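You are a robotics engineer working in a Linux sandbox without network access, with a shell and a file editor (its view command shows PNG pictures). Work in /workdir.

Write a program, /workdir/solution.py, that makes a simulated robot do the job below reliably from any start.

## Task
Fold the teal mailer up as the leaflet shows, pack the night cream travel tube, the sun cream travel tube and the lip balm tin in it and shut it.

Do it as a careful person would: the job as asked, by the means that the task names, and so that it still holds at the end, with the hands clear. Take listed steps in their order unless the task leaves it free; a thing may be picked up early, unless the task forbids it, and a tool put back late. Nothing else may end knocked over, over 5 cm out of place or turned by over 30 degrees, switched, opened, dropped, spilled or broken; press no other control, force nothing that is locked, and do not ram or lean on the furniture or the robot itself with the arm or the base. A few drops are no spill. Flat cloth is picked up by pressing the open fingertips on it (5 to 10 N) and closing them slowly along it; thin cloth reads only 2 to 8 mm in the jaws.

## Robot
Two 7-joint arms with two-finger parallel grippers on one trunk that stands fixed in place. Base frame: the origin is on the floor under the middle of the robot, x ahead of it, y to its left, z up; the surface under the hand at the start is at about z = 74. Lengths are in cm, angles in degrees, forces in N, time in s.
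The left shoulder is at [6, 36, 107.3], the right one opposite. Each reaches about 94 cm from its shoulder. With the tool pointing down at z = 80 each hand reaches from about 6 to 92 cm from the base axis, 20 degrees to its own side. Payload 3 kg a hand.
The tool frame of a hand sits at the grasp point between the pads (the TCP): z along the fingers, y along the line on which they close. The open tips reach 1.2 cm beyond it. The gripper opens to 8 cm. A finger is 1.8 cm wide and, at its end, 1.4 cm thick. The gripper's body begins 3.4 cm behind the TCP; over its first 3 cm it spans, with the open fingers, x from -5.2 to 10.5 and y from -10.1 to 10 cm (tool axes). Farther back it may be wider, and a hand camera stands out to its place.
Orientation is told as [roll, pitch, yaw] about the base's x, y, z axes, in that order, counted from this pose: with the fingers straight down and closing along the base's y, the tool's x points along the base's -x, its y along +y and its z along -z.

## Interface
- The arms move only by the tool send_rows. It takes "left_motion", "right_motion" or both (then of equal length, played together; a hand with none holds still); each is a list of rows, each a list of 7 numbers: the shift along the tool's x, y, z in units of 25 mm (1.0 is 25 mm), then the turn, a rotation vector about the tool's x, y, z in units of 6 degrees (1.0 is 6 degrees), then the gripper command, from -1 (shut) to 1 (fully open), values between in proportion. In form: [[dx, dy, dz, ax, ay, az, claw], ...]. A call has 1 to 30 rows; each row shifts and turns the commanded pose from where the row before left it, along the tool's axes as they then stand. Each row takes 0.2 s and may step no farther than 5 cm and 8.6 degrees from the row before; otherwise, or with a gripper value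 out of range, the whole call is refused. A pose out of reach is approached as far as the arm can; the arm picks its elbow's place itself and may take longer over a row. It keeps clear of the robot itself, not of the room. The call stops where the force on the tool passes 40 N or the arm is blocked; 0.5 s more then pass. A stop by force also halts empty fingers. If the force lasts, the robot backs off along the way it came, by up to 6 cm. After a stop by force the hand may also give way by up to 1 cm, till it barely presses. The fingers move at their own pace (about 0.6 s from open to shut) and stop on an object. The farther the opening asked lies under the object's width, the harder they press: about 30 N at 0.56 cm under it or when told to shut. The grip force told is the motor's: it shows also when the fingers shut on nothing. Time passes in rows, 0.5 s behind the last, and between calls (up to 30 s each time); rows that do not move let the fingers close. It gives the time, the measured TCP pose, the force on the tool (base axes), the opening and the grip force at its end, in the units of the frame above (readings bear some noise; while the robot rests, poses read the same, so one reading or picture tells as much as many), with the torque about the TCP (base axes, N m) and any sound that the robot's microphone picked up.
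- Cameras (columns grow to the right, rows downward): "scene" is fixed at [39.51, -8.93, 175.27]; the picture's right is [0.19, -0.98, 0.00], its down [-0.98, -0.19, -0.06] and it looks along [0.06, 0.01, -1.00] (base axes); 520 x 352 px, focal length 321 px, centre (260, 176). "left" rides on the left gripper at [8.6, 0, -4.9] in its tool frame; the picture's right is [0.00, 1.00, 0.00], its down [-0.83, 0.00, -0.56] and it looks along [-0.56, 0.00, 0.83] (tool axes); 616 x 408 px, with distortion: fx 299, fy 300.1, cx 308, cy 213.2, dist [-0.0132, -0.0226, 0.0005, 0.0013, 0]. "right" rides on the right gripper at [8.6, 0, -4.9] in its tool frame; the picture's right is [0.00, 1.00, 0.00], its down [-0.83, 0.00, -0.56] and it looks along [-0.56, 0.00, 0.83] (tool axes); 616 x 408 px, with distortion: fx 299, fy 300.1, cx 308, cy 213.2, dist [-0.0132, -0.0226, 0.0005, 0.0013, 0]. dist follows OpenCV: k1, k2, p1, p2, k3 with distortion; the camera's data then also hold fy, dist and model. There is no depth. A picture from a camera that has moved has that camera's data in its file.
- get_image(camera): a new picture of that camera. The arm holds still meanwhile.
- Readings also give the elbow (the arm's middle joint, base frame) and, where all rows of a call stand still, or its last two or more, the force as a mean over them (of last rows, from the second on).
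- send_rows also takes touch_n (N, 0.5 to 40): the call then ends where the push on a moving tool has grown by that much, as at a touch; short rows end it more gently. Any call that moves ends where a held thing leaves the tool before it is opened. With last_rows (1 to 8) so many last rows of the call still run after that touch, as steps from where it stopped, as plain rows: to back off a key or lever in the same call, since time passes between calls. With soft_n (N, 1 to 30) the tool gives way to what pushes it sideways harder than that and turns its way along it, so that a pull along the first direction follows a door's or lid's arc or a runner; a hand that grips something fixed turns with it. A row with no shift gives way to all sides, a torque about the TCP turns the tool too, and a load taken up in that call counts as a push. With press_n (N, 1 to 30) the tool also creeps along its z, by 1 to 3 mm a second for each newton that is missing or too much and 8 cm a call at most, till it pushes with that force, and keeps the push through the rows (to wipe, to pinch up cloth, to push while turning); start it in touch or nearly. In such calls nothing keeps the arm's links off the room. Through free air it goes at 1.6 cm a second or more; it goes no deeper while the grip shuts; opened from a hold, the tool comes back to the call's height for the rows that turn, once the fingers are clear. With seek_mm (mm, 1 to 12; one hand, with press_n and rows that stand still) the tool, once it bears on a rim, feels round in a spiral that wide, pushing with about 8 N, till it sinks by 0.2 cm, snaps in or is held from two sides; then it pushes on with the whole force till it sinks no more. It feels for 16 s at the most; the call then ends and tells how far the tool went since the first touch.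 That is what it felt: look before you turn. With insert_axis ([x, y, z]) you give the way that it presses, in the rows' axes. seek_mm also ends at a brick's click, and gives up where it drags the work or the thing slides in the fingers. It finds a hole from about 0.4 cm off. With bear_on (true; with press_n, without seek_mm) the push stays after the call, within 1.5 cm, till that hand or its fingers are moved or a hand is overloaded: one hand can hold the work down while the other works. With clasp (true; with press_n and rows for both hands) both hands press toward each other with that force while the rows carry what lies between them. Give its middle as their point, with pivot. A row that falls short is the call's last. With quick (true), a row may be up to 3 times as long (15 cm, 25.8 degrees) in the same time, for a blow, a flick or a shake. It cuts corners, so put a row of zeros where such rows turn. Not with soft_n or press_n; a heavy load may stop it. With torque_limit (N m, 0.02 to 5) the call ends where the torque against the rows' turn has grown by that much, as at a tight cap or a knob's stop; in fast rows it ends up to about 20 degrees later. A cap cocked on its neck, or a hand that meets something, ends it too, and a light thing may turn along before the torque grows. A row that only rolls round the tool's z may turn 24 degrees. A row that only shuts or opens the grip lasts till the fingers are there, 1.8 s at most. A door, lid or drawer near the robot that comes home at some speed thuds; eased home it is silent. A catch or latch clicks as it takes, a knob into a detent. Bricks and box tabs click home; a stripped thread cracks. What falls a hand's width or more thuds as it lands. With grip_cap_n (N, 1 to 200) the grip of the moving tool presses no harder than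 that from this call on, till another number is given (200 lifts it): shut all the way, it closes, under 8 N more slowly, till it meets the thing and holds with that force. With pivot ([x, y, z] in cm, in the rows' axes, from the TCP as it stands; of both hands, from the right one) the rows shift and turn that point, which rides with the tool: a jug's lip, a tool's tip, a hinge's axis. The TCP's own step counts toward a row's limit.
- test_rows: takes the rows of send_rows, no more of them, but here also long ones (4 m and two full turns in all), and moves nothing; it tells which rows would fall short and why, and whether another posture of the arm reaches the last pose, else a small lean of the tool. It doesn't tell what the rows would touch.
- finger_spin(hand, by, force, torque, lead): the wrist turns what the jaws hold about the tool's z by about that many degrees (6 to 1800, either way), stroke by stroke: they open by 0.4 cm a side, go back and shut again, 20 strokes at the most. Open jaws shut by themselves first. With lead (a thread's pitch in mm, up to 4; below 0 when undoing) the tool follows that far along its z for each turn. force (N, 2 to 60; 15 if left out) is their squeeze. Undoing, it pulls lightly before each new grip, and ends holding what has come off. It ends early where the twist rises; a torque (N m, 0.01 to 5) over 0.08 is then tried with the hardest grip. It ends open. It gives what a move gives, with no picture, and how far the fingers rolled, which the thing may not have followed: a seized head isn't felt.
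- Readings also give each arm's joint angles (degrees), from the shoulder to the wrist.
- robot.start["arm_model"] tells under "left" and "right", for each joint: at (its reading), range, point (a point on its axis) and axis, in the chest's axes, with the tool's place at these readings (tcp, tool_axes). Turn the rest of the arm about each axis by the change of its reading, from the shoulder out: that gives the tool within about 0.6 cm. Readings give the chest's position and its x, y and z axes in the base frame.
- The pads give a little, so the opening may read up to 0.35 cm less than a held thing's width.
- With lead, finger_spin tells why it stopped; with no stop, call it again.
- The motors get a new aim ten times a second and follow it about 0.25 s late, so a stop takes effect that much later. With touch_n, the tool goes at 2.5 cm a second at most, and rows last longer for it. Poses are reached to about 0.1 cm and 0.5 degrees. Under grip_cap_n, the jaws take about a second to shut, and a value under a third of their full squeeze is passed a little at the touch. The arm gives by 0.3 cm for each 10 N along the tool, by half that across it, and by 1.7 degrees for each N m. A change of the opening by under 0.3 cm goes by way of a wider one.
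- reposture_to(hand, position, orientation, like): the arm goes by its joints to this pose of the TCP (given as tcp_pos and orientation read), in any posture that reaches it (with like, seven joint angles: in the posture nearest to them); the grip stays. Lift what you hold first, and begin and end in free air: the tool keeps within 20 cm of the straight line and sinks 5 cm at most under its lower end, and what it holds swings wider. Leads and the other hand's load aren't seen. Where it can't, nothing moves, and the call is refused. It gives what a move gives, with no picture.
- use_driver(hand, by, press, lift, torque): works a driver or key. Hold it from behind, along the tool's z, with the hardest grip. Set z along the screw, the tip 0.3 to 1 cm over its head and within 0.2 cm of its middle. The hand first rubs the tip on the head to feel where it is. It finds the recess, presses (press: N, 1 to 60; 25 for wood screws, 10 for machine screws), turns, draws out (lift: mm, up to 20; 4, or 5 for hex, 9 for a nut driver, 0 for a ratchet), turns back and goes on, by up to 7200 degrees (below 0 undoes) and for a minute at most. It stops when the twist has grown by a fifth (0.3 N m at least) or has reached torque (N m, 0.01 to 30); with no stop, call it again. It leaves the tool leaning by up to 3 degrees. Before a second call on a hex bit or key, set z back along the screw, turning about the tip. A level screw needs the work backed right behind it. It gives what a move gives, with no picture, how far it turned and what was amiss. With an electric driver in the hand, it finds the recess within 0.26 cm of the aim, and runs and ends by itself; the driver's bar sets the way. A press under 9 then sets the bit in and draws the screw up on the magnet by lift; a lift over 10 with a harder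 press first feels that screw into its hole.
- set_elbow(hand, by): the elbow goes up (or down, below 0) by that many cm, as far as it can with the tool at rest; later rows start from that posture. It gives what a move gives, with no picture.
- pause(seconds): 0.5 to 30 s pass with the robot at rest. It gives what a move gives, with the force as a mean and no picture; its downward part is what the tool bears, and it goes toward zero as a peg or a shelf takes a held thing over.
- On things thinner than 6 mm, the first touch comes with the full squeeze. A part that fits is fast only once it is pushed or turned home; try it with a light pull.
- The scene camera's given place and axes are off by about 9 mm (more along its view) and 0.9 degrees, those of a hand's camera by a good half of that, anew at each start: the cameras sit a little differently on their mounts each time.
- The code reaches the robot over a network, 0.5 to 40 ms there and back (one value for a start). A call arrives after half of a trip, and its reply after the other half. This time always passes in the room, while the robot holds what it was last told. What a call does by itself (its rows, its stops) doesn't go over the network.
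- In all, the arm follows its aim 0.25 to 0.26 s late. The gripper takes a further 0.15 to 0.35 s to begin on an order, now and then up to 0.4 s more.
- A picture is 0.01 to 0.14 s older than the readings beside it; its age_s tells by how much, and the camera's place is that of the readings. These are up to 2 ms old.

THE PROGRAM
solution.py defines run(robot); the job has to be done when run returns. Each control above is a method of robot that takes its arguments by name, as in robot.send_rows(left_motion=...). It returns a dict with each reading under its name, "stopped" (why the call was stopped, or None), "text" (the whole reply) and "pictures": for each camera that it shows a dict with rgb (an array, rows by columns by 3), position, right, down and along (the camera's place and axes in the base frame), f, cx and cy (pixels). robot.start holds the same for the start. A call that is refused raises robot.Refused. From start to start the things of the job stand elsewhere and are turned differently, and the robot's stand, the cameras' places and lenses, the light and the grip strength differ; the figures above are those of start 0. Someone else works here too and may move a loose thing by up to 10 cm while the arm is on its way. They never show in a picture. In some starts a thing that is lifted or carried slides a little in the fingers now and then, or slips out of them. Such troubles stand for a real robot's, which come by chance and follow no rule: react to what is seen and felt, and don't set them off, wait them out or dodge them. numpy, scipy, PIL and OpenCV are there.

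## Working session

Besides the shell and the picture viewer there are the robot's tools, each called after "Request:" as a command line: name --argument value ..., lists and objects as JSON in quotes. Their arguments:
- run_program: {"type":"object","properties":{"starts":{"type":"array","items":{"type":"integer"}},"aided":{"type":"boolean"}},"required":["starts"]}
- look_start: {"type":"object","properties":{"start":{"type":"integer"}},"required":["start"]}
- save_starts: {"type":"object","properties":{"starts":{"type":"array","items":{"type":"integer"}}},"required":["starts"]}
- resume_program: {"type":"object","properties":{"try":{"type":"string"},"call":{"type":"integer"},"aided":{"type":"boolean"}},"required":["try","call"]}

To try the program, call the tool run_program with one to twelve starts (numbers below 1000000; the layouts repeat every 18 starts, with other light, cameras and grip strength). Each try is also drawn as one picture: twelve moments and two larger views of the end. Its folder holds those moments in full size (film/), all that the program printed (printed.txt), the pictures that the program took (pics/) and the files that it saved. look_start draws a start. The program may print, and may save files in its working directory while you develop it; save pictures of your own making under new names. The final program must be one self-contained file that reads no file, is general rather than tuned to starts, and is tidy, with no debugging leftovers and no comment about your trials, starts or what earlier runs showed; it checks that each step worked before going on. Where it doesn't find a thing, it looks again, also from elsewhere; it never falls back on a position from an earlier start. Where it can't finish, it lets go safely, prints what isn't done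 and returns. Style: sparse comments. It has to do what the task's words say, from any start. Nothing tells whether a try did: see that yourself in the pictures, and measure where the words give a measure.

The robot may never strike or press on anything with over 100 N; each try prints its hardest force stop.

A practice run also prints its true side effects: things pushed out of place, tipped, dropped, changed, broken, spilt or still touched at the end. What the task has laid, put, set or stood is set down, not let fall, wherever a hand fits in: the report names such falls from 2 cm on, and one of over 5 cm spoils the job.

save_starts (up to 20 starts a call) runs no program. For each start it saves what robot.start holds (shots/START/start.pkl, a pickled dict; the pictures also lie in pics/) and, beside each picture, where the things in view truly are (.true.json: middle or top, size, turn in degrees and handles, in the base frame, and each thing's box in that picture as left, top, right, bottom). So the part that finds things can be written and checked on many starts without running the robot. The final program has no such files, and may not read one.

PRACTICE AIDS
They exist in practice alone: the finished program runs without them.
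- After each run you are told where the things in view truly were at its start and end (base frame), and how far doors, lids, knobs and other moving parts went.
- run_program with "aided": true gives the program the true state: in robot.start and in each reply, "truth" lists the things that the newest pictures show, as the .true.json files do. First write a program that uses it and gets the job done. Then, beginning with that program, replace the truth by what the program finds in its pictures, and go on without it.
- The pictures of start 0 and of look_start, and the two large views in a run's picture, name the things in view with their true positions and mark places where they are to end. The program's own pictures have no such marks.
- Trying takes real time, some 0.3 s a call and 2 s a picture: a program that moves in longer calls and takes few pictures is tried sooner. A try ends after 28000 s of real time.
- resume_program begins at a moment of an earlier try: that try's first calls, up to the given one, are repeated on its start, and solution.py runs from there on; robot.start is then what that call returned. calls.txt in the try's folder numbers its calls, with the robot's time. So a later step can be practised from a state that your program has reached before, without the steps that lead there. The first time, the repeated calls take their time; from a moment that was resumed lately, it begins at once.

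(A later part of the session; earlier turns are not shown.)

Request:
run_program --starts '[40,41,43,49,51,52,38,50,54,53,60,62]' --aided true

```text
start 40: the program ran to its end; ended at 811 s after 406 calls; force stops 0; side effects: none; picture: runs/068_start40/film.png
truly, at the start (base frame, cm): teal mailer middle [62.6, 11.5, 74.1], turned -155.0 degrees; night cream travel tube middle [62.4, 37.7, 74.8], turned -51.0 degrees; teal mailer inside top [62.8, 11.1, 74.3], turned -155.0 degrees; sun cream travel tube middle [48.6, -18.4, 74.8], turned -77.0 degrees; lip balm tin middle [60.3, -28.6, 74.9], turned -171.0 degrees; teal mailer right lid wing middle [60.5, -8.0, 74.1], turned to 0.0 degrees (shut 90.0, open 0.0); teal mailer right back ear middle [55.7, -0.8, 74.1], turned to 0.0 degrees (shut 90.0, open 0.0); teal mailer front wall middle [59.1, 19.1, 74.1], turned to 0.0 degrees (shut 90.0, open 0.0); teal mailer right inner wall middle [46.1, 3.8, 74.1], turned to 0.0 degrees (shut 90.0, open 0.0); teal mailer left front ear middle [69.5, 23.8, 74.1], turned to -0.0 degrees (shut 90.0, open 0.0); teal mailer right wall top middle [48.9, 5.1, 74.1], turned to 0.0 degrees (shut 90.0, open 0.0); teal mailer right outer wall middle [51.7, 6.4, 74.1], turned to -0.0 degrees (shut 90.0, open 0.0); teal mailer right front ear middle [48.7, 14.2, 74.1], turned to -0.0 degrees (shut 90.0, open 0.0); teal mailer tuck flap middle [73.0, -10.7, 74.1], turned to -0.0 degrees (shut 90.0, open 0.0); teal mailer lid middle [69.7, -3.6, 74.1], turned to -0.0 degrees (shut 90.0, open 0.0); teal mailer back wall middle [66.2, 3.9, 74.1], turned to -0.0 degrees (shut 90.0, open 0.0)
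truly, at the end (base frame, cm): teal mailer left wall top middle [53.9, 9.1, 79.7], turned to 88.6 degrees (shut 90.0, open 0.0); teal mailer right wall top middle [54.4, -9.0, 79.7], turned to 89.6 degrees (shut 90.0, open 0.0); teal mailer left outer wall middle [53.9, 9.4, 76.9], turned to 89.5 degrees (shut 90.0, open 0.0); teal mailer right outer wall middle [54.4, -9.3, 76.9], turned to 89.5 degrees (shut 90.0, open 0.0); teal mailer left lid wing middle [53.9, 8.1, 77.5], turned to 95.1 degrees (shut 90.0, open 0.0); teal mailer left inner wall middle [53.9, 8.7, 77.0], turned to 90.7 degrees (shut 90.0, open 0.0); teal mailer right lid wing middle [54.4, -8.0, 77.5], turned to 95.9 degrees (shut 90.0, open 0.0); teal mailer right inner wall middle [54.4, -8.6, 77.0], turned to 89.6 degrees (shut 90.0, open 0.0); teal mailer lid middle [54.2, 0.0, 79.5], turned to 90.5 degrees (shut 90.0, open 0.0); teal mailer tuck flap middle [48.8, -0.1, 76.9], turned to 89.1 degrees (shut 90.0, open 0.0); teal mailer front wall middle [48.5, -0.1, 76.9], turned to 89.0 degrees (shut 90.0, open 0.0); teal mailer back wall middle [59.7, 0.2, 76.9], turned to 91.4 degrees (shut 90.0, open 0.0)
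truly, parts that move: teal mailer right lid wing turns from 90 (shut) to 0 (open) degrees: 0 at the start, -0.8 to 172 on the way, 95.9 at the end; teal mailer right back ear turns from 90 (shut) to 0 (open) degrees: 0 at the start, 0 to 91.3 on the way, 89.5 at the end; teal mailer front wall turns from 90 (shut) to 0 (open) degrees: 0 at the start, 0 to 135.5 on the way, 89 at the end; teal mailer right inner wall turns from 90 (shut) to 0 (open) degrees: 0 at the start, 0 to 107.9 on the way, 89.6 at the end; teal mailer left front ear turns from 90 (shut) to 0 (open) degrees: -0 at the start, -1.5 to 162.9 on the way, 89.5 at the end; teal mailer right wall top turns from 90 (shut) to 0 (open) degrees: 0 at the start, 0 to 99 on the way, 89.6 at the end; teal mailer right outer wall turns from 90 (shut) to 0 (open) degrees: -0 at the start, -0 to 90.5 on the way, 89.5 at the end; teal mailer right front ear turns from 90 (shut) to 0 (open) degrees: -0 at the start, -1.4 to 164.9 on the way, 89.5 at the end
Trouble with packing the lip balm tin: the lip balm tin is not in the fingers
The mailer is folded, packed and shut.

start 41: the program ran to its end; ended at 877 s after 453 calls; force stops 1, the hardest at 40 N; side effects: none; picture: runs/068_start41/film.png
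truly, at the start (base frame, cm): teal mailer middle [70.4, 3.2, 74.1], turned 89.0 degrees; night cream travel tube middle [55.3, 28.0, 74.8], turned -99.0 degrees; teal mailer inside top [70.0, 3.2, 74.3], turned 89.0 degrees; sun cream travel tube middle [64.5, -24.9, 74.8], turned -94.0 degrees; lip balm tin middle [58.6, -17.8, 74.9], turned 167.0 degrees; teal mailer right inner wall middle [70.6, 21.4, 74.1], turned to 0.0 degrees (shut 90.0, open 0.0); teal mailer right wall top middle [70.6, 18.4, 74.1], turned to 0.0 degrees (shut 90.0, open 0.0); teal mailer right back ear middle [62.3, 14.8, 74.1], turned to 0.0 degrees (shut 90.0, open 0.0); teal mailer left lid wing middle [53.6, -6.8, 74.1], turned to 0.0 degrees (shut 90.0, open 0.0); teal mailer left back ear middle [62.0, -8.2, 74.1], turned to 0.0 degrees (shut 90.0, open 0.0); teal mailer right lid wing middle [53.8, 13.6, 74.1], turned to 0.0 degrees (shut 90.0, open 0.0); teal mailer right outer wall middle [70.5, 15.3, 74.1], turned to -0.0 degrees (shut 90.0, open 0.0); teal mailer left inner wall middle [70.2, -15.0, 74.1], turned to 0.0 degrees (shut 90.0, open 0.0); teal mailer left wall top middle [70.3, -12.0, 74.1], turned to 0.0 degrees (shut 90.0, open 0.0); teal mailer left outer wall middle [70.3, -8.9, 74.1], turned to -0.0 degrees (shut 90.0, open 0.0); teal mailer right front ear middle [78.8, 14.6, 74.1], turned to -0.0 degrees (shut 90.0, open 0.0)
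truly, at the end (base frame, cm): teal mailer right wall top middle [54.9, -9.2, 79.7], turned to 87.8 degrees (shut 90.0, open 0.0); teal mailer left wall top middle [54.8, 8.8, 79.7], turned to 88.4 degrees (shut 90.0, open 0.0); teal mailer right outer wall middle [54.9, -9.6, 76.9], turned to 89.5 degrees (shut 90.0, open 0.0); teal mailer right lid wing middle [54.8, -8.2, 77.6], turned to 96.3 degrees (shut 90.0, open 0.0); teal mailer left outer wall middle [54.8, 9.2, 76.9], turned to 89.5 degrees (shut 90.0, open 0.0); teal mailer right inner wall middle [54.9, -8.8, 77.0], turned to 91.4 degrees (shut 90.0, open 0.0); teal mailer left lid wing middle [54.8, 7.8, 77.6], turned to 96.6 degrees (shut 90.0, open 0.0); teal mailer left inner wall middle [54.8, 8.4, 77.0], turned to 90.9 degrees (shut 90.0, open 0.0); teal mailer lid middle [54.9, -0.2, 79.6], turned to 89.2 degrees (shut 90.0, open 0.0); teal mailer front wall middle [49.1, -0.2, 76.9], turned to 89.0 degrees (shut 90.0, open 0.0); teal mailer back wall middle [60.4, -0.2, 76.9], turned to 91.4 degrees (shut 90.0, open 0.0)
truly, parts that move: teal mailer right inner wall turns from 90 (shut) to 0 (open) degrees: 0 at the start, 0 to 109.8 on the way, 91.4 at the end; teal mailer right wall top turns from 90 (shut) to 0 (open) degrees: 0 at the start, 0 to 99.1 on the way, 87.8 at the end; teal mailer right back ear turns from 90 (shut) to 0 (open) degrees: 0 at the start, 0 to 91.3 on the way, 89.5 at the end; teal mailer left lid wing turns from 90 (shut) to 0 (open) degrees: 0 at the start, -0.7 to 172 on the way, 96.6 at the end; teal mailer left back ear turns from 90 (shut) to 0 (open) degrees: 0 at the start, 0 to 90 on the way, 89.5 at the end; teal mailer right lid wing turns from 90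 (shut) to 0 (open) degrees: 0 at the start, 0 to 172 on the way, 96.3 at the end; teal mailer right outer wall turns from 90 (shut) to 0 (open) degrees: -0 at the start, -0.1 to 90.5 on the way, 89.5 at the end; teal mailer left inner wall turns from 90 (shut) to 0 (open) degrees: 0 at the start, 0 to 108.4 on the way, 90.9 at the end
Trouble with clearing the night cream tube away: stopped in row 7 (left hand): the held thing left the tool; the commanded pose is now the measured one
Trouble with clearing the lip balm tin away: the lip balm tin is not in the fingers
The mailer is folded, packed and shut.

start 43: the program ran to its end; ended at 872 s after 429 calls; force stops 0; side effects: none; picture: runs/068_start43/film.png
truly, at the start (base frame, cm): teal mailer middle [57.3, 7.3, 74.1], turned 102.0 degrees; night cream travel tube middle [56.6, 35.1, 74.8], turned -114.0 degrees; teal mailer inside top [56.9, 7.2, 74.3], turned 102.0 degrees; sun cream travel tube middle [56.6, -19.4, 74.8], turned -101.0 degrees; lip balm tin middle [44.3, -14.9, 74.9], turned 7.0 degrees; teal mailer right back ear middle [46.8, 16.9, 74.1], turned to 0.0 degrees (shut 90.0, open 0.0); teal mailer right outer wall middle [54.8, 19.2, 74.1], turned to -0.0 degrees (shut 90.0, open 0.0); teal mailer right wall top middle [54.2, 22.2, 74.1], turned to 0.0 degrees (shut 90.0, open 0.0); teal mailer right inner wall middle [53.5, 25.2, 74.1], turned to 0.0 degrees (shut 90.0, open 0.0); teal mailer right lid wing middle [38.8, 13.9, 74.1], turned to 0.0 degrees (shut 90.0, open 0.0); teal mailer back wall middle [49.0, 5.6, 74.1], turned to -0.0 degrees (shut 90.0, open 0.0); teal mailer right front ear middle [63.0, 20.2, 74.1], turned to -0.0 degrees (shut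 90.0, open 0.0); teal mailer left inner wall middle [61.0, -10.5, 74.1], turned to 0.0 degrees (shut 90.0, open 0.0); teal mailer lid middle [41.0, 3.9, 74.1], turned to -0.0 degrees (shut 90.0, open 0.0); teal mailer left wall top middle [60.4, -7.5, 74.1], turned to 0.0 degrees (shut 90.0, open 0.0); teal mailer front wall middle [65.5, 9.0, 74.1], turned to 0.0 degrees (shut 90.0, open 0.0)
truly, at the end (base frame, cm): teal mailer left wall top middle [54.2, 9.8, 79.7], turned to 89.2 degrees (shut 90.0, open 0.0); teal mailer right wall top middle [54.6, -8.3, 79.7], turned to 88.6 degrees (shut 90.0, open 0.0); teal mailer left outer wall middle [54.2, 10.1, 76.9], turned to 89.5 degrees (shut 90.0, open 0.0); teal mailer right outer wall middle [54.6, -8.6, 76.9], turned to 89.5 degrees (shut 90.0, open 0.0); teal mailer left lid wing middle [54.2, 8.7, 77.4], turned to 96.1 degrees (shut 90.0, open 0.0); teal mailer left inner wall middle [54.2, 9.4, 77.0], turned to 90.0 degrees (shut 90.0, open 0.0); teal mailer right lid wing middle [54.6, -7.2, 77.4], turned to 96.3 degrees (shut 90.0, open 0.0); teal mailer right inner wall middle [54.6, -7.9, 77.0], turned to 90.6 degrees (shut 90.0, open 0.0); teal mailer lid middle [54.4, 0.7, 79.4], turned to 90.8 degrees (shut 90.0, open 0.0); teal mailer front wall middle [48.7, 0.6, 76.9], turned to 89.0 degrees (shut 90.0, open 0.0); teal mailer back wall middle [60.0, 0.9, 76.9], turned to 91.4 degrees (shut 90.0, open 0.0)
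truly, parts that move: teal mailer right back ear turns from 90 (shut) to 0 (open) degrees: 0 at the start, 0 to 91.3 on the way, 89.5 at the end; teal mailer right outer wall turns from 90 (shut) to 0 (open) degrees: -0 at the start, -0 to 90.5 on the way, 89.5 at the end; teal mailer right wall top turns from 90 (shut) to 0 (open) degrees: 0 at the start, 0 to 99.1 on the way, 88.6 at the end; teal mailer right inner wall turns from 90 (shut) to 0 (open) degrees: 0 at the start, 0 to 109.9 on the way, 90.6 at the end; teal mailer right lid wing turns from 90 (shut) to 0 (open) degrees: 0 at the start, 0 to 172 on the way, 96.3 at the end; teal mailer back wall turns from 90 (shut) to 0 (open) degrees: -0 at the start, -0.3 to 115.5 on the way, 91.4 at the end; teal mailer right front ear turns from 90 (shut) to 0 (open) degrees: -0 at the start, -0 to 160.4 on the way, 89.5 at the end; teal mailer left inner wall turns from 90 (shut) to 0 (open) degrees: 0 at the start, -0.1 to 108.9 on the way, 90 at the end
Trouble with packing the lip balm tin: the lip balm tin is not in the fingers
The mailer is folded, packed and shut.

start 49: the program ran to its end; ended at 813 s after 409 calls; force stops 1, the hardest at 44 N; side effects: none; picture: runs/068_start49/film.png
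truly, at the start (base frame, cm): teal mailer middle [62.6, 5.1, 74.1], turned -13.0 degrees; night cream travel tube middle [51.4, 37.2, 74.8], turned -84.0 degrees; teal mailer inside top [62.6, 5.5, 74.3], turned -13.0 degrees; sun cream travel tube middle [50.7, -17.5, 74.8], turned -82.0 degrees; lip balm tin middle [67.4, -21.0, 74.9], turned -5.0 degrees; teal mailer left front ear middle [49.5, -0.4, 74.1], turned to -0.0 degrees (shut 90.0, open 0.0); teal mailer front wall middle [60.7, -3.1, 74.1], turned to 0.0 degrees (shut 90.0, open 0.0); teal mailer left lid wing middle [56.4, 23.7, 74.1], turned to 0.0 degrees (shut 90.0, open 0.0); teal mailer left back ear middle [53.2, 15.7, 74.1], turned to 0.0 degrees (shut 90.0, open 0.0); teal mailer left inner wall middle [44.8, 9.1, 74.1], turned to 0.0 degrees (shut 90.0, open 0.0); teal mailer left wall top middle [47.8, 8.5, 74.1], turned to 0.0 degrees (shut 90.0, open 0.0); teal mailer left outer wall middle [50.8, 7.8, 74.1], turned to -0.0 degrees (shut 90.0, open 0.0); teal mailer lid middle [66.3, 21.3, 74.1], turned to -0.0 degrees (shut 90.0, open 0.0); teal mailer back wall middle [64.4, 13.3, 74.1], turned to -0.0 degrees (shut 90.0, open 0.0); teal mailer right front ear middle [71.9, -5.6, 74.1], turned to -0.0 degrees (shut 90.0, open 0.0); teal mailer tuck flap middle [68.0, 29.0, 74.1], turned to -0.0 degrees (shut 90.0, open 0.0)
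truly, at the end (base frame, cm): teal mailer middle [54.0, 0.3, 74.1], turned -90.0 degrees; night cream travel tube middle [50.9, 41.2, 74.8], turned -89.0 degrees; teal mailer inside top [54.4, 0.3, 74.3], turned -90.0 degrees; sun cream travel tube middle [45.8, -37.0, 74.8], turned -91.0 degrees; lip balm tin middle [58.7, -37.1, 74.9], turned -6.0 degrees; teal mailer right lid wing middle [60.0, -10.0, 85.2], turned to -4.3 degrees (shut 90.0, open 0.0); teal mailer left lid wing middle [60.2, 10.4, 85.2], turned to -5.2 degrees (shut 90.0, open 0.0); teal mailer tuck flap middle [59.7, 0.2, 93.0], turned to -0.6 degrees (shut 90.0, open 0.0); teal mailer right wall top middle [53.9, -8.8, 79.7], turned to 88.2 degrees (shut 90.0, open 0.0); teal mailer left wall top middle [54.1, 9.3, 79.7], turned to 87.7 degrees (shut 90.0, open 0.0); teal mailer right outer wall middle [53.9, -9.1, 76.9], turned to 89.5 degrees (shut 90.0, open 0.0); teal mailer right front ear middle [50.8, -8.7, 76.8], turned to 89.5 degrees (shut 90.0, open 0.0); teal mailer left outer wall middle [54.1, 9.6, 76.9], turned to 89.5 degrees (shut 90.0, open 0.0); teal mailer right inner wall middle [53.9, -8.4, 77.0], turned to 91.0 degrees (shut 90.0, open 0.0); teal mailer left front ear middle [50.9, 9.3, 76.8], turned to 89.5 degrees (shut 90.0, open 0.0); teal mailer left inner wall middle [54.1, 8.9, 77.0], turned to 91.5 degrees (shut 90.0, open 0.0)
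truly, parts that move: teal mailer left front ear turns from 90 (shut) to 0 (open) degrees: -0 at the start, -0.5 to 166.5 on the way, 89.5 at the end; teal mailer front wall turns from 90 (shut) to 0 (open) degrees: 0 at the start, -0.1 to 134.5 on the way, 89.7 at the end; teal mailer left lid wing turns from 90 (shut) to 0 (open) degrees: 0 at the start, -12.6 to 0.3 on the way, -5.2 at the end; teal mailer left back ear turns from 90 (shut) to 0 (open) degrees: 0 at the start, 0 to 113.1 on the way, 89.4 at the end; teal mailer left inner wall turns from 90 (shut) to 0 (open) degrees: 0 at the start, -0.5 to 110.4 on the way, 91.5 at the end; teal mailer left wall top turns from 90 (shut) to 0 (open) degrees: 0 at the start, -0.4 to 93.4 on the way, 87.7 at the end; teal mailer left outer wall turns from 90 (shut) to 0 (open) degrees: -0 at the start, -1 to 90.5 on the way, 89.5 at the end; teal mailer lid turns from 90 (shut) to 0 (open) degrees: -0 at the start, -0 to 19 on the way, 8 at the end
Trouble with the right side wall: stopped in row 4 (right hand): the force on the tool passed its limit at 44 N (the readings are from after the stop); the commanded pose is now the measured one
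Stopped: the left side wall did not succeed. Not done: folding the mailer, packing the lip balm tin, packing the sun cream tube, packing the night cream tube, shutting the lid.

start 51: the program ran to its end; ended at 763 s after 392 calls; force stops 0; side effects: none; picture: runs/068_start51/film.png
truly, at the start (base frame, cm): teal mailer middle [57.1, -15.5, 74.1], turned 0.0 degrees; night cream travel tube middle [54.8, 29.0, 74.8], turned -119.0 degrees; teal mailer inside top [57.0, -15.1, 74.3], turned 0.0 degrees; sun cream travel tube middle [58.4, -36.7, 74.8], turned -87.0 degrees; lip balm tin middle [77.8, -37.0, 74.9], turned -126.0 degrees; teal mailer tuck flap middle [56.9, 9.1, 74.1], turned to -0.0 degrees (shut 90.0, open 0.0); teal mailer left front ear middle [45.6, -23.8, 74.1], turned to -0.0 degrees (shut 90.0, open 0.0); teal mailer lid middle [56.9, 1.2, 74.1], turned to -0.0 degrees (shut 90.0, open 0.0); teal mailer left lid wing middle [46.7, 1.2, 74.1], turned to 0.0 degrees (shut 90.0, open 0.0); teal mailer front wall middle [57.1, -23.8, 74.1], turned to 0.0 degrees (shut 90.0, open 0.0); teal mailer left wall top middle [41.9, -15.6, 74.1], turned to -0.0 degrees (shut 90.0, open 0.0); teal mailer left outer wall middle [45.0, -15.6, 74.1], turned to -0.0 degrees (shut 90.0, open 0.0); teal mailer left inner wall middle [38.8, -15.6, 74.1], turned to -0.0 degrees (shut 90.0, open 0.0); teal mailer right lid wing middle [67.1, 1.4, 74.1], turned to 0.0 degrees (shut 90.0, open 0.0); teal mailer back wall middle [57.0, -7.0, 74.1], turned to -0.0 degrees (shut 90.0, open 0.0); teal mailer left back ear middle [45.5, -7.3, 74.1], turned to 0.0 degrees (shut 90.0, open 0.0)
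truly, at the end (base frame, cm): teal mailer left wall top middle [54.1, 8.6, 79.7], turned to 88.9 degrees (shut 90.0, open 0.0); teal mailer right wall top middle [54.5, -9.4, 79.7], turned to 89.6 degrees (shut 90.0, open 0.0); teal mailer left outer wall middle [54.1, 9.0, 76.9], turned to 89.5 degrees (shut 90.0, open 0.0); teal mailer right outer wall middle [54.5, -9.7, 76.9], turned to 89.5 degrees (shut 90.0, open 0.0); teal mailer left lid wing middle [54.1, 7.6, 77.5], turned to 95.3 degrees (shut 90.0, open 0.0); teal mailer right lid wing middle [54.5, -8.4, 77.5], turned to 94.3 degrees (shut 90.0, open 0.0); teal mailer left inner wall middle [54.1, 8.2, 77.0], turned to 90.3 degrees (shut 90.0, open 0.0); teal mailer right inner wall middle [54.5, -9.0, 77.0], turned to 89.7 degrees (shut 90.0, open 0.0); teal mailer lid middle [54.3, -0.4, 79.5], turned to 89.7 degrees (shut 90.0, open 0.0); teal mailer front wall middle [48.6, -0.5, 76.9], turned to 89.0 degrees (shut 90.0, open 0.0); teal mailer back wall middle [59.9, -0.3, 76.9], turned to 91.4 degrees (shut 90.0, open 0.0)
truly, parts that move: teal mailer tuck flap turns from 90 (shut) to 0 (open) degrees: -0 at the start, -0.8 to 123.3 on the way, 89.8 at the end; teal mailer left front ear turns from 90 (shut) to 0 (open) degrees: -0 at the start, -0 to 167.8 on the way, 89.5 at the end; teal mailer lid turns from 90 (shut) to 0 (open) degrees: -0 at the start, -1.3 to 89.7 on the way, 89.7 at the end; teal mailer left lid wing turns from 90 (shut) to 0 (open) degrees: 0 at the start, -14.1 to 172 on the way, 95.3 at the end; teal mailer front wall turns from 90 (shut) to 0 (open) degrees: 0 at the start, 0 to 133.1 on the way, 89 at the end; teal mailer left wall top turns from 90 (shut) to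 0 (open) degrees: -0 at the start, -0 to 99.2 on the way, 88.9 at the end; teal mailer left outer wall turns from 90 (shut) to 0 (open) degrees: -0 at the start, -0.9 to 90.5 on the way, 89.5 at the end; teal mailer left inner wall turns from 90 (shut) to 0 (open) degrees: -0 at the start, -0 to 109.9 on the way, 90.3 at the end
Trouble with clearing the night cream tube away: the night cream tube is not in the fingers
Trouble with packing the night cream tube: the night cream tube is not in the fingers
The mailer is folded, packed and shut.

start 52: the program ran to its end; ended at 765 s after 374 calls; force stops 1, the hardest at 40 N; side effects: none; picture: runs/068_start52/film.png
truly, at the start (base frame, cm): teal mailer middle [55.7, 9.1, 74.1], turned 140.0 degrees; night cream travel tube middle [52.9, 38.4, 74.8], turned -88.0 degrees; teal mailer inside top [55.4, 8.8, 74.3], turned 140.0 degrees; sun cream travel tube middle [45.4, -22.9, 74.8], turned -73.0 degrees; lip balm tin middle [48.3, -36.2, 74.9], turned 135.0 degrees; teal mailer right front ear middle [52.3, 22.8, 74.1], turned to -0.0 degrees (shut 90.0, open 0.0); teal mailer right wall top middle [44.1, 19.0, 74.1], turned to 0.0 degrees (shut 90.0, open 0.0); teal mailer right outer wall middle [46.4, 17.0, 74.1], turned to -0.0 degrees (shut 90.0, open 0.0); teal mailer right inner wall middle [41.8, 20.9, 74.1], turned to 0.0 degrees (shut 90.0, open 0.0); teal mailer front wall middle [61.1, 15.5, 74.1], turned to 0.0 degrees (shut 90.0, open 0.0); teal mailer right back ear middle [41.6, 10.2, 74.1], turned to 0.0 degrees (shut 90.0, open 0.0); teal mailer back wall middle [50.2, 2.7, 74.1], turned to -0.0 degrees (shut 90.0, open 0.0); teal mailer left lid wing middle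 [52.6, -10.3, 74.1], turned to 0.0 degrees (shut 90.0, open 0.0); teal mailer right lid wing middle [37.0, 3.0, 74.1], turned to 0.0 degrees (shut 90.0, open 0.0); teal mailer left front ear middle [69.8, 8.0, 74.1], turned to -0.0 degrees (shut 90.0, open 0.0); teal mailer left back ear middle [59.0, -4.6, 74.1], turned to 0.0 degrees (shut 90.0, open 0.0)
truly, at the end (base frame, cm): teal mailer left wall top middle [53.7, 8.8, 79.7], turned to 89.4 degrees (shut 90.0, open 0.0); teal mailer right wall top middle [54.4, -9.2, 79.7], turned to 89.3 degrees (shut 90.0, open 0.0); teal mailer left outer wall middle [53.7, 9.2, 76.9], turned to 89.5 degrees (shut 90.0, open 0.0); teal mailer right outer wall middle [54.4, -9.5, 76.9], turned to 89.5 degrees (shut 90.0, open 0.0); teal mailer left lid wing middle [53.8, 7.8, 77.4], turned to 95.8 degrees (shut 90.0, open 0.0); teal mailer left inner wall middle [53.8, 8.4, 77.0], turned to 89.9 degrees (shut 90.0, open 0.0); teal mailer right lid wing middle [54.4, -8.2, 77.4], turned to 95.7 degrees (shut 90.0, open 0.0); teal mailer right inner wall middle [54.4, -8.8, 77.0], turned to 90.0 degrees (shut 90.0, open 0.0); teal mailer lid middle [54.1, -0.2, 79.4], turned to 91.0 degrees (shut 90.0, open 0.0); teal mailer front wall middle [48.4, -0.4, 76.9], turned to 89.0 degrees (shut 90.0, open 0.0); teal mailer back wall middle [59.7, 0.0, 76.9], turned to 91.4 degrees (shut 90.0, open 0.0); mailer leaflet middle [87.4, 9.3, 87.3], turned -95.0 degrees
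truly, parts that move: teal mailer right front ear turns from 90 (shut) to 0 (open) degrees: -0 at the start, -0.1 to 165.7 on the way, 89.5 at the end; teal mailer right wall top turns from 90 (shut) to 0 (open) degrees: 0 at the start, 0 to 99 on the way, 89.3 at the end; teal mailer right outer wall turns from 90 (shut) to 0 (open) degrees: -0 at the start, -0 to 90.5 on the way, 89.5 at the end; teal mailer right inner wall turns from 90 (shut) to 0 (open) degrees: 0 at the start, 0 to 105.4 on the way, 90 at the end; teal mailer front wall turns from 90 (shut) to 0 (open) degrees: 0 at the start, -0.1 to 133.9 on the way, 89 at the end; teal mailer right back ear turns from 90 (shut) to 0 (open) degrees: 0 at the start, 0 to 91.4 on the way, 89.5 at the end; teal mailer back wall turns from 90 (shut) to 0 (open) degrees: -0 at the start, -0.1 to 113.7 on the way, 91.4 at the end; teal mailer left lid wing turns from 90 (shut) to 0 (open) degrees: 0 at the start, -5.2 to 172 on the way, 95.8 at the end
The mailer is folded, packed and shut.

start 38: the program ran to its end; ended at 729 s after 369 calls; force stops 0; side effects: none; picture: runs/068_start38/film.png
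truly, at the start (base frame, cm): teal mailer middle [56.7, -0.3, 74.1], turned -131.0 degrees; night cream travel tube middle [56.6, 28.2, 74.8], turned -70.0 degrees; teal mailer inside top [57.0, -0.6, 74.3], turned -131.0 degrees; sun cream travel tube middle [51.0, -27.1, 74.8], turned -108.0 degrees; lip balm tin middle [76.7, -36.7, 74.9], turned 120.0 degrees; teal mailer left inner wall middle [68.8, 13.4, 74.1], turned to 0.0 degrees (shut 90.0, open 0.0); teal mailer left front ear middle [58.1, 13.7, 74.1], turned to -0.0 degrees (shut 90.0, open 0.0); teal mailer left wall top middle [66.8, 11.1, 74.1], turned to 0.0 degrees (shut 90.0, open 0.0); teal mailer left outer wall middle [64.7, 8.8, 74.1], turned to -0.0 degrees (shut 90.0, open 0.0); teal mailer right lid wing middle [62.6, -19.1, 74.1], turned to 0.0 degrees (shut 90.0, open 0.0); teal mailer left back ear middle [70.5, 2.8, 74.1], turned to 0.0 degrees (shut 90.0, open 0.0); teal mailer right back ear middle [55.4, -14.4, 74.1], turned to 0.0 degrees (shut 90.0, open 0.0); teal mailer front wall middle [50.5, 5.2, 74.1], turned to 0.0 degrees (shut 90.0, open 0.0); teal mailer lid middle [69.3, -11.3, 74.1], turned to -0.0 degrees (shut 90.0, open 0.0); teal mailer tuck flap middle [75.2, -16.5, 74.1], turned to -0.0 degrees (shut 90.0, open 0.0); teal mailer right inner wall middle [44.7, -14.0, 74.1], turned to 0.0 degrees (shut 90.0, open 0.0)
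truly, at the end (base frame, cm): teal mailer right wall top middle [55.2, -8.9, 79.7], turned to 87.6 degrees (shut 90.0, open 0.0); teal mailer left wall top middle [54.4, 9.1, 79.7], turned to 86.8 degrees (shut 90.0, open 0.0); teal mailer right outer wall middle [55.2, -9.2, 76.9], turned to 89.5 degrees (shut 90.0, open 0.0); teal mailer right lid wing middle [55.1, -7.9, 77.5], turned to 94.9 degrees (shut 90.0, open 0.0); teal mailer right inner wall middle [55.2, -8.5, 77.0], turned to 91.6 degrees (shut 90.0, open 0.0); teal mailer left outer wall middle [54.4, 9.5, 76.9], turned to 89.5 degrees (shut 90.0, open 0.0); teal mailer left lid wing middle [54.4, 8.1, 77.5], turned to 95.4 degrees (shut 90.0, open 0.0); teal mailer left inner wall middle [54.4, 8.7, 77.0], turned to 92.5 degrees (shut 90.0, open 0.0); teal mailer lid middle [54.8, 0.1, 79.5], turned to 90.1 degrees (shut 90.0, open 0.0); teal mailer front wall middle [49.1, -0.1, 76.9], turned to 89.0 degrees (shut 90.0, open 0.0); teal mailer back wall middle [60.4, 0.3, 76.9], turned to 91.4 degrees (shut 90.0, open 0.0)
truly, parts that move: teal mailer left inner wall turns from 90 (shut) to 0 (open) degrees: 0 at the start, 0 to 111.6 on the way, 92.5 at the end; teal mailer left front ear turns from 90 (shut) to 0 (open) degrees: -0 at the start, -1.2 to 164.3 on the way, 89.5 at the end; teal mailer left wall top turns from 90 (shut) to 0 (open) degrees: 0 at the start, 0 to 91.7 on the way, 86.8 at the end; teal mailer left outer wall turns from 90 (shut) to 0 (open) degrees: -0 at the start, -0.1 to 90.5 on the way, 89.5 at the end; teal mailer right lid wing turns from 90 (shut) to 0 (open) degrees: 0 at the start, 0 to 172 on the way, 94.9 at the end; teal mailer left back ear turns from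 90 (shut) to 0 (open) degrees: 0 at the start, 0 to 90.1 on the way, 89.5 at the end; teal mailer right back ear turns from 90 (shut) to 0 (open) degrees: 0 at the start, 0 to 91.4 on the way, 89.5 at the end; teal mailer front wall turns from 90 (shut) to 0 (open) degrees: 0 at the start, 0 to 135 on the way, 89 at the end
The mailer is folded, packed and shut.

start 50: the program ran to its end; ended at 793 s after 396 calls; force stops 1, the hardest at 40 N; side effects: none; picture: runs/068_start50/film.png
truly, at the start (base frame, cm): teal mailer middle [61.5, -6.7, 74.1], turned 47.0 degrees; night cream travel tube middle [70.6, 33.6, 74.8], turned -106.0 degrees; teal mailer inside top [61.2, -6.4, 74.3], turned 47.0 degrees; sun cream travel tube middle [70.1, -22.7, 74.8], turned -88.0 degrees; lip balm tin middle [62.2, -37.3, 74.9], turned -138.0 degrees; teal mailer left inner wall middle [49.1, -20.0, 74.1], turned to 0.0 degrees (shut 90.0, open 0.0); teal mailer left wall top middle [51.2, -17.8, 74.1], turned to 0.0 degrees (shut 90.0, open 0.0); teal mailer left outer wall middle [53.3, -15.5, 74.1], turned to -0.0 degrees (shut 90.0, open 0.0); teal mailer left front ear middle [59.7, -20.7, 74.1], turned to -0.0 degrees (shut 90.0, open 0.0); teal mailer left back ear middle [47.6, -9.4, 74.1], turned to 0.0 degrees (shut 90.0, open 0.0); teal mailer front wall middle [67.6, -12.4, 74.1], turned to 0.0 degrees (shut 90.0, open 0.0); teal mailer left lid wing middle [42.3, -2.7, 74.1], turned to 0.0 degrees (shut 90.0, open 0.0); teal mailer back wall middle [55.4, -0.9, 74.1], turned to -0.0 degrees (shut 90.0, open 0.0); teal mailer right back ear middle [63.3, 7.3, 74.1], turned to 0.0 degrees (shut 90.0, open 0.0); teal mailer right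 inner wall middle [74.0, 6.6, 74.1], turned to 0.0 degrees (shut 90.0, open 0.0); teal mailer right lid wing middle [56.2, 12.2, 74.1], turned to 0.0 degrees (shut 90.0, open 0.0)
truly, at the end (base frame, cm): teal mailer right wall top middle [55.8, -8.7, 79.7], turned to 87.8 degrees (shut 90.0, open 0.0); teal mailer left wall top middle [54.9, 9.4, 79.7], turned to 88.9 degrees (shut 90.0, open 0.0); teal mailer right outer wall middle [55.8, -9.0, 76.9], turned to 89.5 degrees (shut 90.0, open 0.0); teal mailer left outer wall middle [54.9, 9.7, 76.9], turned to 89.5 degrees (shut 90.0, open 0.0); teal mailer right lid wing middle [55.7, -7.6, 77.4], turned to 95.9 degrees (shut 90.0, open 0.0); teal mailer right inner wall middle [55.7, -8.3, 77.0], turned to 91.5 degrees (shut 90.0, open 0.0); teal mailer left lid wing middle [55.0, 8.4, 77.4], turned to 95.4 degrees (shut 90.0, open 0.0); teal mailer left inner wall middle [54.9, 9.0, 77.0], turned to 90.4 degrees (shut 90.0, open 0.0); teal mailer lid middle [55.4, 0.4, 79.4], turned to 91.0 degrees (shut 90.0, open 0.0); teal mailer front wall middle [49.6, 0.1, 76.9], turned to 89.0 degrees (shut 90.0, open 0.0); teal mailer back wall middle [60.9, 0.6, 76.9], turned to 91.4 degrees (shut 90.0, open 0.0)
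truly, parts that move: teal mailer left inner wall turns from 90 (shut) to 0 (open) degrees: 0 at the start, -1.1 to 110.1 on the way, 90.4 at the end; teal mailer left wall top turns from 90 (shut) to 0 (open) degrees: 0 at the start, -1.6 to 98.9 on the way, 88.9 at the end; teal mailer left outer wall turns from 90 (shut) to 0 (open) degrees: -0 at the start, -0.7 to 90.5 on the way, 89.5 at the end; teal mailer left front ear turns from 90 (shut) to 0 (open) degrees: -0 at the start, -0 to 164.2 on the way, 89.5 at the end; teal mailer left back ear turns from 90 (shut) to 0 (open) degrees: 0 at the start, 0 to 90 on the way, 89.5 at the end; teal mailer front wall turns from 90 (shut) to 0 (open) degrees: 0 at the start, 0 to 134.1 on the way, 89 at the end; teal mailer left lid wing turns from 90 (shut) to 0 (open) degrees: 0 at the start, -1.1 to 172 on the way, 95.4 at the end; teal mailer back wall turns from 90 (shut) to 0 (open) degrees: -0 at the start, -0 to 114.7 on the way, 91.4 at the end
The mailer is folded, packed and shut.

start 54: the program ran to its end; ended at 722 s after 354 calls; force stops 0; side effects: none; picture: runs/068_start54/film.png
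truly, at the start (base frame, cm): teal mailer middle [52.9, 2.0, 74.1], turned -128.0 degrees; night cream travel tube middle [56.4, 23.9, 74.8], turned -63.0 degrees; teal mailer inside top [53.2, 1.7, 74.3], turned -128.0 degrees; sun cream travel tube middle [41.7, -33.9, 74.8], turned -112.0 degrees; lip balm tin middle [53.5, -37.7, 74.9], turned 155.0 degrees; teal mailer front wall middle [46.3, 7.2, 74.1], turned to 0.0 degrees (shut 90.0, open 0.0); teal mailer left front ear middle [53.5, 16.1, 74.1], turned to -0.0 degrees (shut 90.0, open 0.0); teal mailer left outer wall middle [60.4, 11.5, 74.1], turned to -0.0 degrees (shut 90.0, open 0.0); teal mailer right back ear middle [52.3, -12.1, 74.1], turned to 0.0 degrees (shut 90.0, open 0.0); teal mailer left wall top middle [62.3, 13.9, 74.1], turned to 0.0 degrees (shut 90.0, open 0.0); teal mailer right inner wall middle [41.6, -12.3, 74.1], turned to 0.0 degrees (shut 90.0, open 0.0); teal mailer right lid wing middle [59.7, -16.4, 74.1], turned to 0.0 degrees (shut 90.0, open 0.0); teal mailer right wall top middle [43.5, -9.9, 74.1], turned to 0.0 degrees (shut 90.0, open 0.0); teal mailer left inner wall middle [64.2, 16.3, 74.1], turned to 0.0 degrees (shut 90.0, open 0.0); teal mailer back wall middle [59.5, -3.2, 74.1], turned to -0.0 degrees (shut 90.0, open 0.0); teal mailer right front ear middle [39.3, -1.9, 74.1], turned to -0.0 degrees (shut 90.0, open 0.0)
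truly, at the end (base frame, cm): teal mailer left wall top middle [53.5, 10.1, 79.7], turned to 88.6 degrees (shut 90.0, open 0.0); teal mailer right wall top middle [54.1, -7.9, 79.7], turned to 88.3 degrees (shut 90.0, open 0.0); teal mailer left outer wall middle [53.5, 10.5, 76.9], turned to 89.5 degrees (shut 90.0, open 0.0); teal mailer right outer wall middle [54.1, -8.2, 76.9], turned to 89.5 degrees (shut 90.0, open 0.0); teal mailer left lid wing middle [53.5, 9.1, 77.4], turned to 95.2 degrees (shut 90.0, open 0.0); teal mailer left inner wall middle [53.5, 9.7, 77.0], turned to 90.6 degrees (shut 90.0, open 0.0); teal mailer right lid wing middle [54.1, -6.9, 77.4], turned to 95.3 degrees (shut 90.0, open 0.0); teal mailer right inner wall middle [54.1, -7.5, 77.0], turned to 90.9 degrees (shut 90.0, open 0.0); teal mailer lid middle [53.8, 1.1, 79.4], turned to 91.0 degrees (shut 90.0, open 0.0); teal mailer front wall middle [48.1, 0.9, 76.9], turned to 89.0 degrees (shut 90.0, open 0.0); teal mailer back wall middle [59.4, 1.3, 76.9], turned to 91.4 degrees (shut 90.0, open 0.0)
truly, parts that move: teal mailer front wall turns from 90 (shut) to 0 (open) degrees: 0 at the start, 0 to 133.9 on the way, 89 at the end; teal mailer left front ear turns from 90 (shut) to 0 (open) degrees: -0 at the start, -0 to 164.1 on the way, 89.5 at the end; teal mailer left outer wall turns from 90 (shut) to 0 (open) degrees: -0 at the start, -0.1 to 90.5 on the way, 89.5 at the end; teal mailer right back ear turns from 90 (shut) to 0 (open) degrees: 0 at the start, 0 to 91.3 on the way, 89.5 at the end; teal mailer left wall top turns from 90 (shut) to 0 (open) degrees: 0 at the start, 0 to 99.2 on the way, 88.6 at the end; teal mailer right inner wall turns from 90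 (shut) to 0 (open) degrees: 0 at the start, 0 to 103.1 on the way, 90.9 at the end; teal mailer right lid wing turns from 90 (shut) to 0 (open) degrees: 0 at the start, 0 to 172 on the way, 95.3 at the end; teal mailer right wall top turns from 90 (shut) to 0 (open) degrees: 0 at the start, 0 to 88.9 on the way, 88.3 at the end
The mailer is folded, packed and shut.

start 53: the program ran to its end; ended at 791 s after 404 calls; force stops 0; side effects: none; picture: runs/068_start53/film.png
truly, at the start (base frame, cm): teal mailer middle [67.4, 6.3, 74.1], turned 70.0 degrees; night cream travel tube middle [52.3, 33.8, 74.8], turned -76.0 degrees; teal mailer inside top [67.0, 6.4, 74.3], turned 70.0 degrees; sun cream travel tube middle [48.8, -27.1, 74.8], turned -89.0 degrees; lip balm tin middle [60.2, -28.1, 74.9], turned -25.0 degrees; teal mailer right lid wing middle [55.3, 21.7, 74.1], turned to 0.0 degrees (shut 90.0, open 0.0); teal mailer right back ear middle [63.7, 19.9, 74.1], turned to 0.0 degrees (shut 90.0, open 0.0); teal mailer lid middle [51.8, 12.1, 74.1], turned to -0.0 degrees (shut 90.0, open 0.0); teal mailer left inner wall middle [61.0, -10.8, 74.1], turned to 0.0 degrees (shut 90.0, open 0.0); teal mailer tuck flap middle [44.4, 14.9, 74.1], turned to -0.0 degrees (shut 90.0, open 0.0); teal mailer back wall middle [59.5, 9.3, 74.1], turned to -0.0 degrees (shut 90.0, open 0.0); teal mailer left wall top middle [62.1, -7.9, 74.1], turned to 0.0 degrees (shut 90.0, open 0.0); teal mailer right outer wall middle [71.7, 17.6, 74.1], turned to -0.0 degrees (shut 90.0, open 0.0); teal mailer right wall top middle [72.7, 20.5, 74.1], turned to 0.0 degrees (shut 90.0, open 0.0); teal mailer left outer wall middle [63.2, -5.0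, 74.1], turned to -0.0 degrees (shut 90.0, open 0.0); teal mailer right inner wall middle [73.8, 23.4, 74.1], turned to 0.0 degrees (shut 90.0, open 0.0)
truly, at the end (base frame, cm): teal mailer right wall top middle [55.3, -8.9, 79.7], turned to 89.1 degrees (shut 90.0, open 0.0); teal mailer left wall top middle [54.9, 9.1, 79.7], turned to 88.5 degrees (shut 90.0, open 0.0); teal mailer right outer wall middle [55.3, -9.2, 76.9], turned to 89.5 degrees (shut 90.0, open 0.0); teal mailer right lid wing middle [55.2, -7.9, 77.6], turned to 95.5 degrees (shut 90.0, open 0.0); teal mailer left outer wall middle [54.9, 9.5, 76.9], turned to 89.5 degrees (shut 90.0, open 0.0); teal mailer right inner wall middle [55.3, -8.5, 77.0], turned to 90.2 degrees (shut 90.0, open 0.0); teal mailer left lid wing middle [54.9, 8.1, 77.6], turned to 95.4 degrees (shut 90.0, open 0.0); teal mailer left inner wall middle [55.0, 8.7, 77.0], turned to 90.8 degrees (shut 90.0, open 0.0); teal mailer lid middle [55.1, 0.1, 79.6], turned to 89.4 degrees (shut 90.0, open 0.0); teal mailer front wall middle [49.4, 0.0, 76.9], turned to 89.0 degrees (shut 90.0, open 0.0); teal mailer back wall middle [60.7, 0.2, 76.9], turned to 91.4 degrees (shut 90.0, open 0.0)
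truly, parts that move: teal mailer right lid wing turns from 90 (shut) to 0 (open) degrees: 0 at the start, 0 to 172 on the way, 95.5 at the end; teal mailer right back ear turns from 90 (shut) to 0 (open) degrees: 0 at the start, 0 to 91.2 on the way, 89.5 at the end; teal mailer lid turns from 90 (shut) to 0 (open) degrees: -0 at the start, -1.3 to 89.4 on the way, 89.4 at the end; teal mailer left inner wall turns from 90 (shut) to 0 (open) degrees: 0 at the start, 0 to 110 on the way, 90.8 at the end; teal mailer tuck flap turns from 90 (shut) to 0 (open) degrees: -0 at the start, -0 to 120 on the way, 90.2 at the end; teal mailer back wall turns from 90 (shut) to 0 (open) degrees: -0 at the start, -0.2 to 114.5 on the way, 91.4 at the end; teal mailer left wall top turns from 90 (shut) to 0 (open) degrees: 0 at the start, 0 to 99 on the way, 88.5 at the end; teal mailer right outer wall turns from 90 (shut) to 0 (open) degrees: -0 at the start, -0 to 90.5 on the way, 89.5 at the end
The mailer is folded, packed and shut.

start 60: the program ran to its end; ended at 824 s after 408 calls; force stops 2, the hardest at 40 N; side effects: none; picture: runs/068_start60/film.png
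truly, at the start (base frame, cm): teal mailer middle [52.6, 17.1, 74.1], turned 157.0 degrees; night cream travel tube middle [47.0, 39.4, 74.8], turned -109.0 degrees; teal mailer inside top [52.4, 16.7, 74.3], turned 157.0 degrees; sun cream travel tube middle [51.7, -14.6, 74.8], turned -123.0 degrees; lip balm tin middle [40.2, -14.0, 74.9], turned -132.0 degrees; teal mailer front wall middle [55.8, 24.8, 74.1], turned to 0.0 degrees (shut 90.0, open 0.0); teal mailer right front ear middle [45.2, 29.1, 74.1], turned to -0.0 degrees (shut 90.0, open 0.0); teal mailer left front ear middle [66.4, 20.3, 74.1], turned to -0.0 degrees (shut 90.0, open 0.0); teal mailer left lid wing middle [55.5, -2.3, 74.1], turned to 0.0 degrees (shut 90.0, open 0.0); teal mailer right outer wall middle [41.4, 21.8, 74.1], turned to -0.0 degrees (shut 90.0, open 0.0); teal mailer left back ear middle [60.0, 5.0, 74.1], turned to 0.0 degrees (shut 90.0, open 0.0); teal mailer left outer wall middle [63.8, 12.4, 74.1], turned to -0.0 degrees (shut 90.0, open 0.0); teal mailer right wall top middle [38.6, 22.9, 74.1], turned to -0.0 degrees (shut 90.0, open 0.0); teal mailer tuck flap middle [43.1, -5.5, 74.1], turned to -0.0 degrees (shut 90.0, open 0.0); teal mailer left wall top middle [66.6, 11.2, 74.1], turned to 0.0 degrees (shut 90.0, open 0.0); teal mailer lid middle [46.2, 1.7, 74.1], turned to -0.0 degrees (shut 90.0, open 0.0)
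truly, at the end (base frame, cm): teal mailer left wall top middle [55.3, 9.6, 79.7], turned to 88.9 degrees (shut 90.0, open 0.0); teal mailer right wall top middle [55.4, -8.4, 79.7], turned to 88.6 degrees (shut 90.0, open 0.0); teal mailer left outer wall middle [55.3, 9.9, 76.9], turned to 89.5 degrees (shut 90.0, open 0.0); teal mailer left lid wing middle [55.3, 8.6, 77.5], turned to 95.9 degrees (shut 90.0, open 0.0); teal mailer right outer wall middle [55.4, -8.8, 76.9], turned to 89.5 degrees (shut 90.0, open 0.0); teal mailer left inner wall middle [55.3, 9.2, 77.0], turned to 90.4 degrees (shut 90.0, open 0.0); teal mailer right lid wing middle [55.4, -7.4, 77.5], turned to 96.4 degrees (shut 90.0, open 0.0); teal mailer right inner wall middle [55.4, -8.1, 77.0], turned to 90.7 degrees (shut 90.0, open 0.0); teal mailer lid middle [55.4, 0.6, 79.5], turned to 90.1 degrees (shut 90.0, open 0.0); teal mailer front wall middle [49.7, 0.5, 76.9], turned to 89.0 degrees (shut 90.0, open 0.0); teal mailer back wall middle [60.9, 0.6, 76.9], turned to 91.4 degrees (shut 90.0, open 0.0)
truly, parts that move: teal mailer front wall turns from 90 (shut) to 0 (open) degrees: 0 at the start, 0 to 133 on the way, 89 at the end; teal mailer right front ear turns from 90 (shut) to 0 (open) degrees: -0 at the start, -0 to 170.4 on the way, 89.5 at the end; teal mailer left front ear turns from 90 (shut) to 0 (open) degrees: -0 at the start, -0 to 164.1 on the way, 89.5 at the end; teal mailer left lid wing turns from 90 (shut) to 0 (open) degrees: 0 at the start, 0 to 172 on the way, 95.9 at the end; teal mailer right outer wall turns from 90 (shut) to 0 (open) degrees: -0 at the start, -0 to 90.6 on the way, 89.5 at the end; teal mailer left back ear turns from 90 (shut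) to 0 (open) degrees: 0 at the start, 0 to 90.1 on the way, 89.5 at the end; teal mailer left outer wall turns from 90 (shut) to 0 (open) degrees: -0 at the start, -0.2 to 90.5 on the way, 89.5 at the end; teal mailer right wall top turns from 90 (shut) to 0 (open) degrees: -0 at the start, -0.1 to 98.7 on the way, 88.6 at the end
The mailer is folded, packed and shut.

start 62: the program ran to its end; ended at 858 s after 451 calls; force stops 0; side effects: none; picture: runs/068_start62/film.png
truly, at the start (base frame, cm): teal mailer middle [62.6, 17.6, 74.1], turned 166.0 degrees; night cream travel tube middle [54.4, 35.0, 74.8], turned -84.0 degrees; teal mailer inside top [62.5, 17.2, 74.3], turned 166.0 degrees; sun cream travel tube middle [53.5, -25.0, 74.8], turned -98.0 degrees; lip balm tin middle [71.3, -32.4, 74.9], turned -176.0 degrees; teal mailer tuck flap middle [56.7, -6.2, 74.1], turned to -0.0 degrees (shut 90.0, open 0.0); teal mailer left lid wing middle [68.4, -1.1, 74.1], turned to 0.0 degrees (shut 90.0, open 0.0); teal mailer lid middle [58.6, 1.5, 74.1], turned to -0.0 degrees (shut 90.0, open 0.0); teal mailer right inner wall middle [44.9, 22.0, 74.1], turned to 0.0 degrees (shut 90.0, open 0.0); teal mailer right wall top middle [47.9, 21.3, 74.1], turned to 0.0 degrees (shut 90.0, open 0.0); teal mailer right front ear middle [53.5, 28.4, 74.1], turned to -0.0 degrees (shut 90.0, open 0.0); teal mailer right outer wall middle [50.9, 20.5, 74.1], turned to -0.0 degrees (shut 90.0, open 0.0); teal mailer left back ear middle [71.7, 6.8, 74.1], turned to 0.0 degrees (shut 90.0, open 0.0); teal mailer right lid wing middle [48.6, 3.8, 74.1], turned to 0.0 degrees (shut 90.0, open 0.0); teal mailer right back ear middle [49.5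, 12.4, 74.1], turned to 0.0 degrees (shut 90.0, open 0.0); teal mailer back wall middle [60.6, 9.5, 74.1], turned to -0.0 degrees (shut 90.0, open 0.0)
truly, at the end (base frame, cm): teal mailer right wall top middle [53.7, -8.5, 79.7], turned to 89.1 degrees (shut 90.0, open 0.0); teal mailer left wall top middle [53.5, 9.5, 79.7], turned to 88.8 degrees (shut 90.0, open 0.0); teal mailer right outer wall middle [53.7, -8.9, 76.9], turned to 89.5 degrees (shut 90.0, open 0.0); teal mailer right lid wing middle [53.6, -7.5, 77.6], turned to 95.3 degrees (shut 90.0, open 0.0); teal mailer left outer wall middle [53.5, 9.8, 76.9], turned to 89.5 degrees (shut 90.0, open 0.0); teal mailer right inner wall middle [53.7, -8.1, 77.0], turned to 90.2 degrees (shut 90.0, open 0.0); teal mailer left lid wing middle [53.4, 8.5, 77.6], turned to 95.2 degrees (shut 90.0, open 0.0); teal mailer left inner wall middle [53.5, 9.1, 77.0], turned to 90.4 degrees (shut 90.0, open 0.0); teal mailer lid middle [53.6, 0.5, 79.6], turned to 89.1 degrees (shut 90.0, open 0.0); teal mailer front wall middle [47.9, 0.4, 76.9], turned to 89.0 degrees (shut 90.0, open 0.0); teal mailer back wall middle [59.2, 0.6, 76.9], turned to 91.4 degrees (shut 90.0, open 0.0)
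truly, parts that move: teal mailer tuck flap turns from 90 (shut) to 0 (open) degrees: -0 at the start, -0.2 to 117 on the way, 90.5 at the end; teal mailer left lid wing turns from 90 (shut) to 0 (open) degrees: 0 at the start, -8.3 to 172 on the way, 95.2 at the end; teal mailer lid turns from 90 (shut) to 0 (open) degrees: -0 at the start, -1.8 to 89.1 on the way, 89.1 at the end; teal mailer right inner wall turns from 90 (shut) to 0 (open) degrees: 0 at the start, 0 to 107.7 on the way, 90.2 at the end; teal mailer right wall top turns from 90 (shut) to 0 (open) degrees: 0 at the start, 0 to 99.3 on the way, 89.1 at the end; teal mailer right front ear turns from 90 (shut) to 0 (open) degrees: -0 at the start, -1.4 to 161.6 on the way, 89.5 at the end; teal mailer right outer wall turns from 90 (shut) to 0 (open) degrees: -0 at the start, -0 to 90.5 on the way, 89.5 at the end; teal mailer left back ear turns from 90 (shut) to 0 (open) degrees: 0 at the start, 0 to 90.1 on the way, 89.5 at the end
Trouble with packing the lip balm tin: stopped in row 4 (right hand): the held thing left the tool; the commanded pose is now the measured one
Trouble with packing the night cream tube: stopped in row 12 (left hand): the held thing left the tool; the commanded pose is now the measured one
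The mailer is folded, packed and shut.
```

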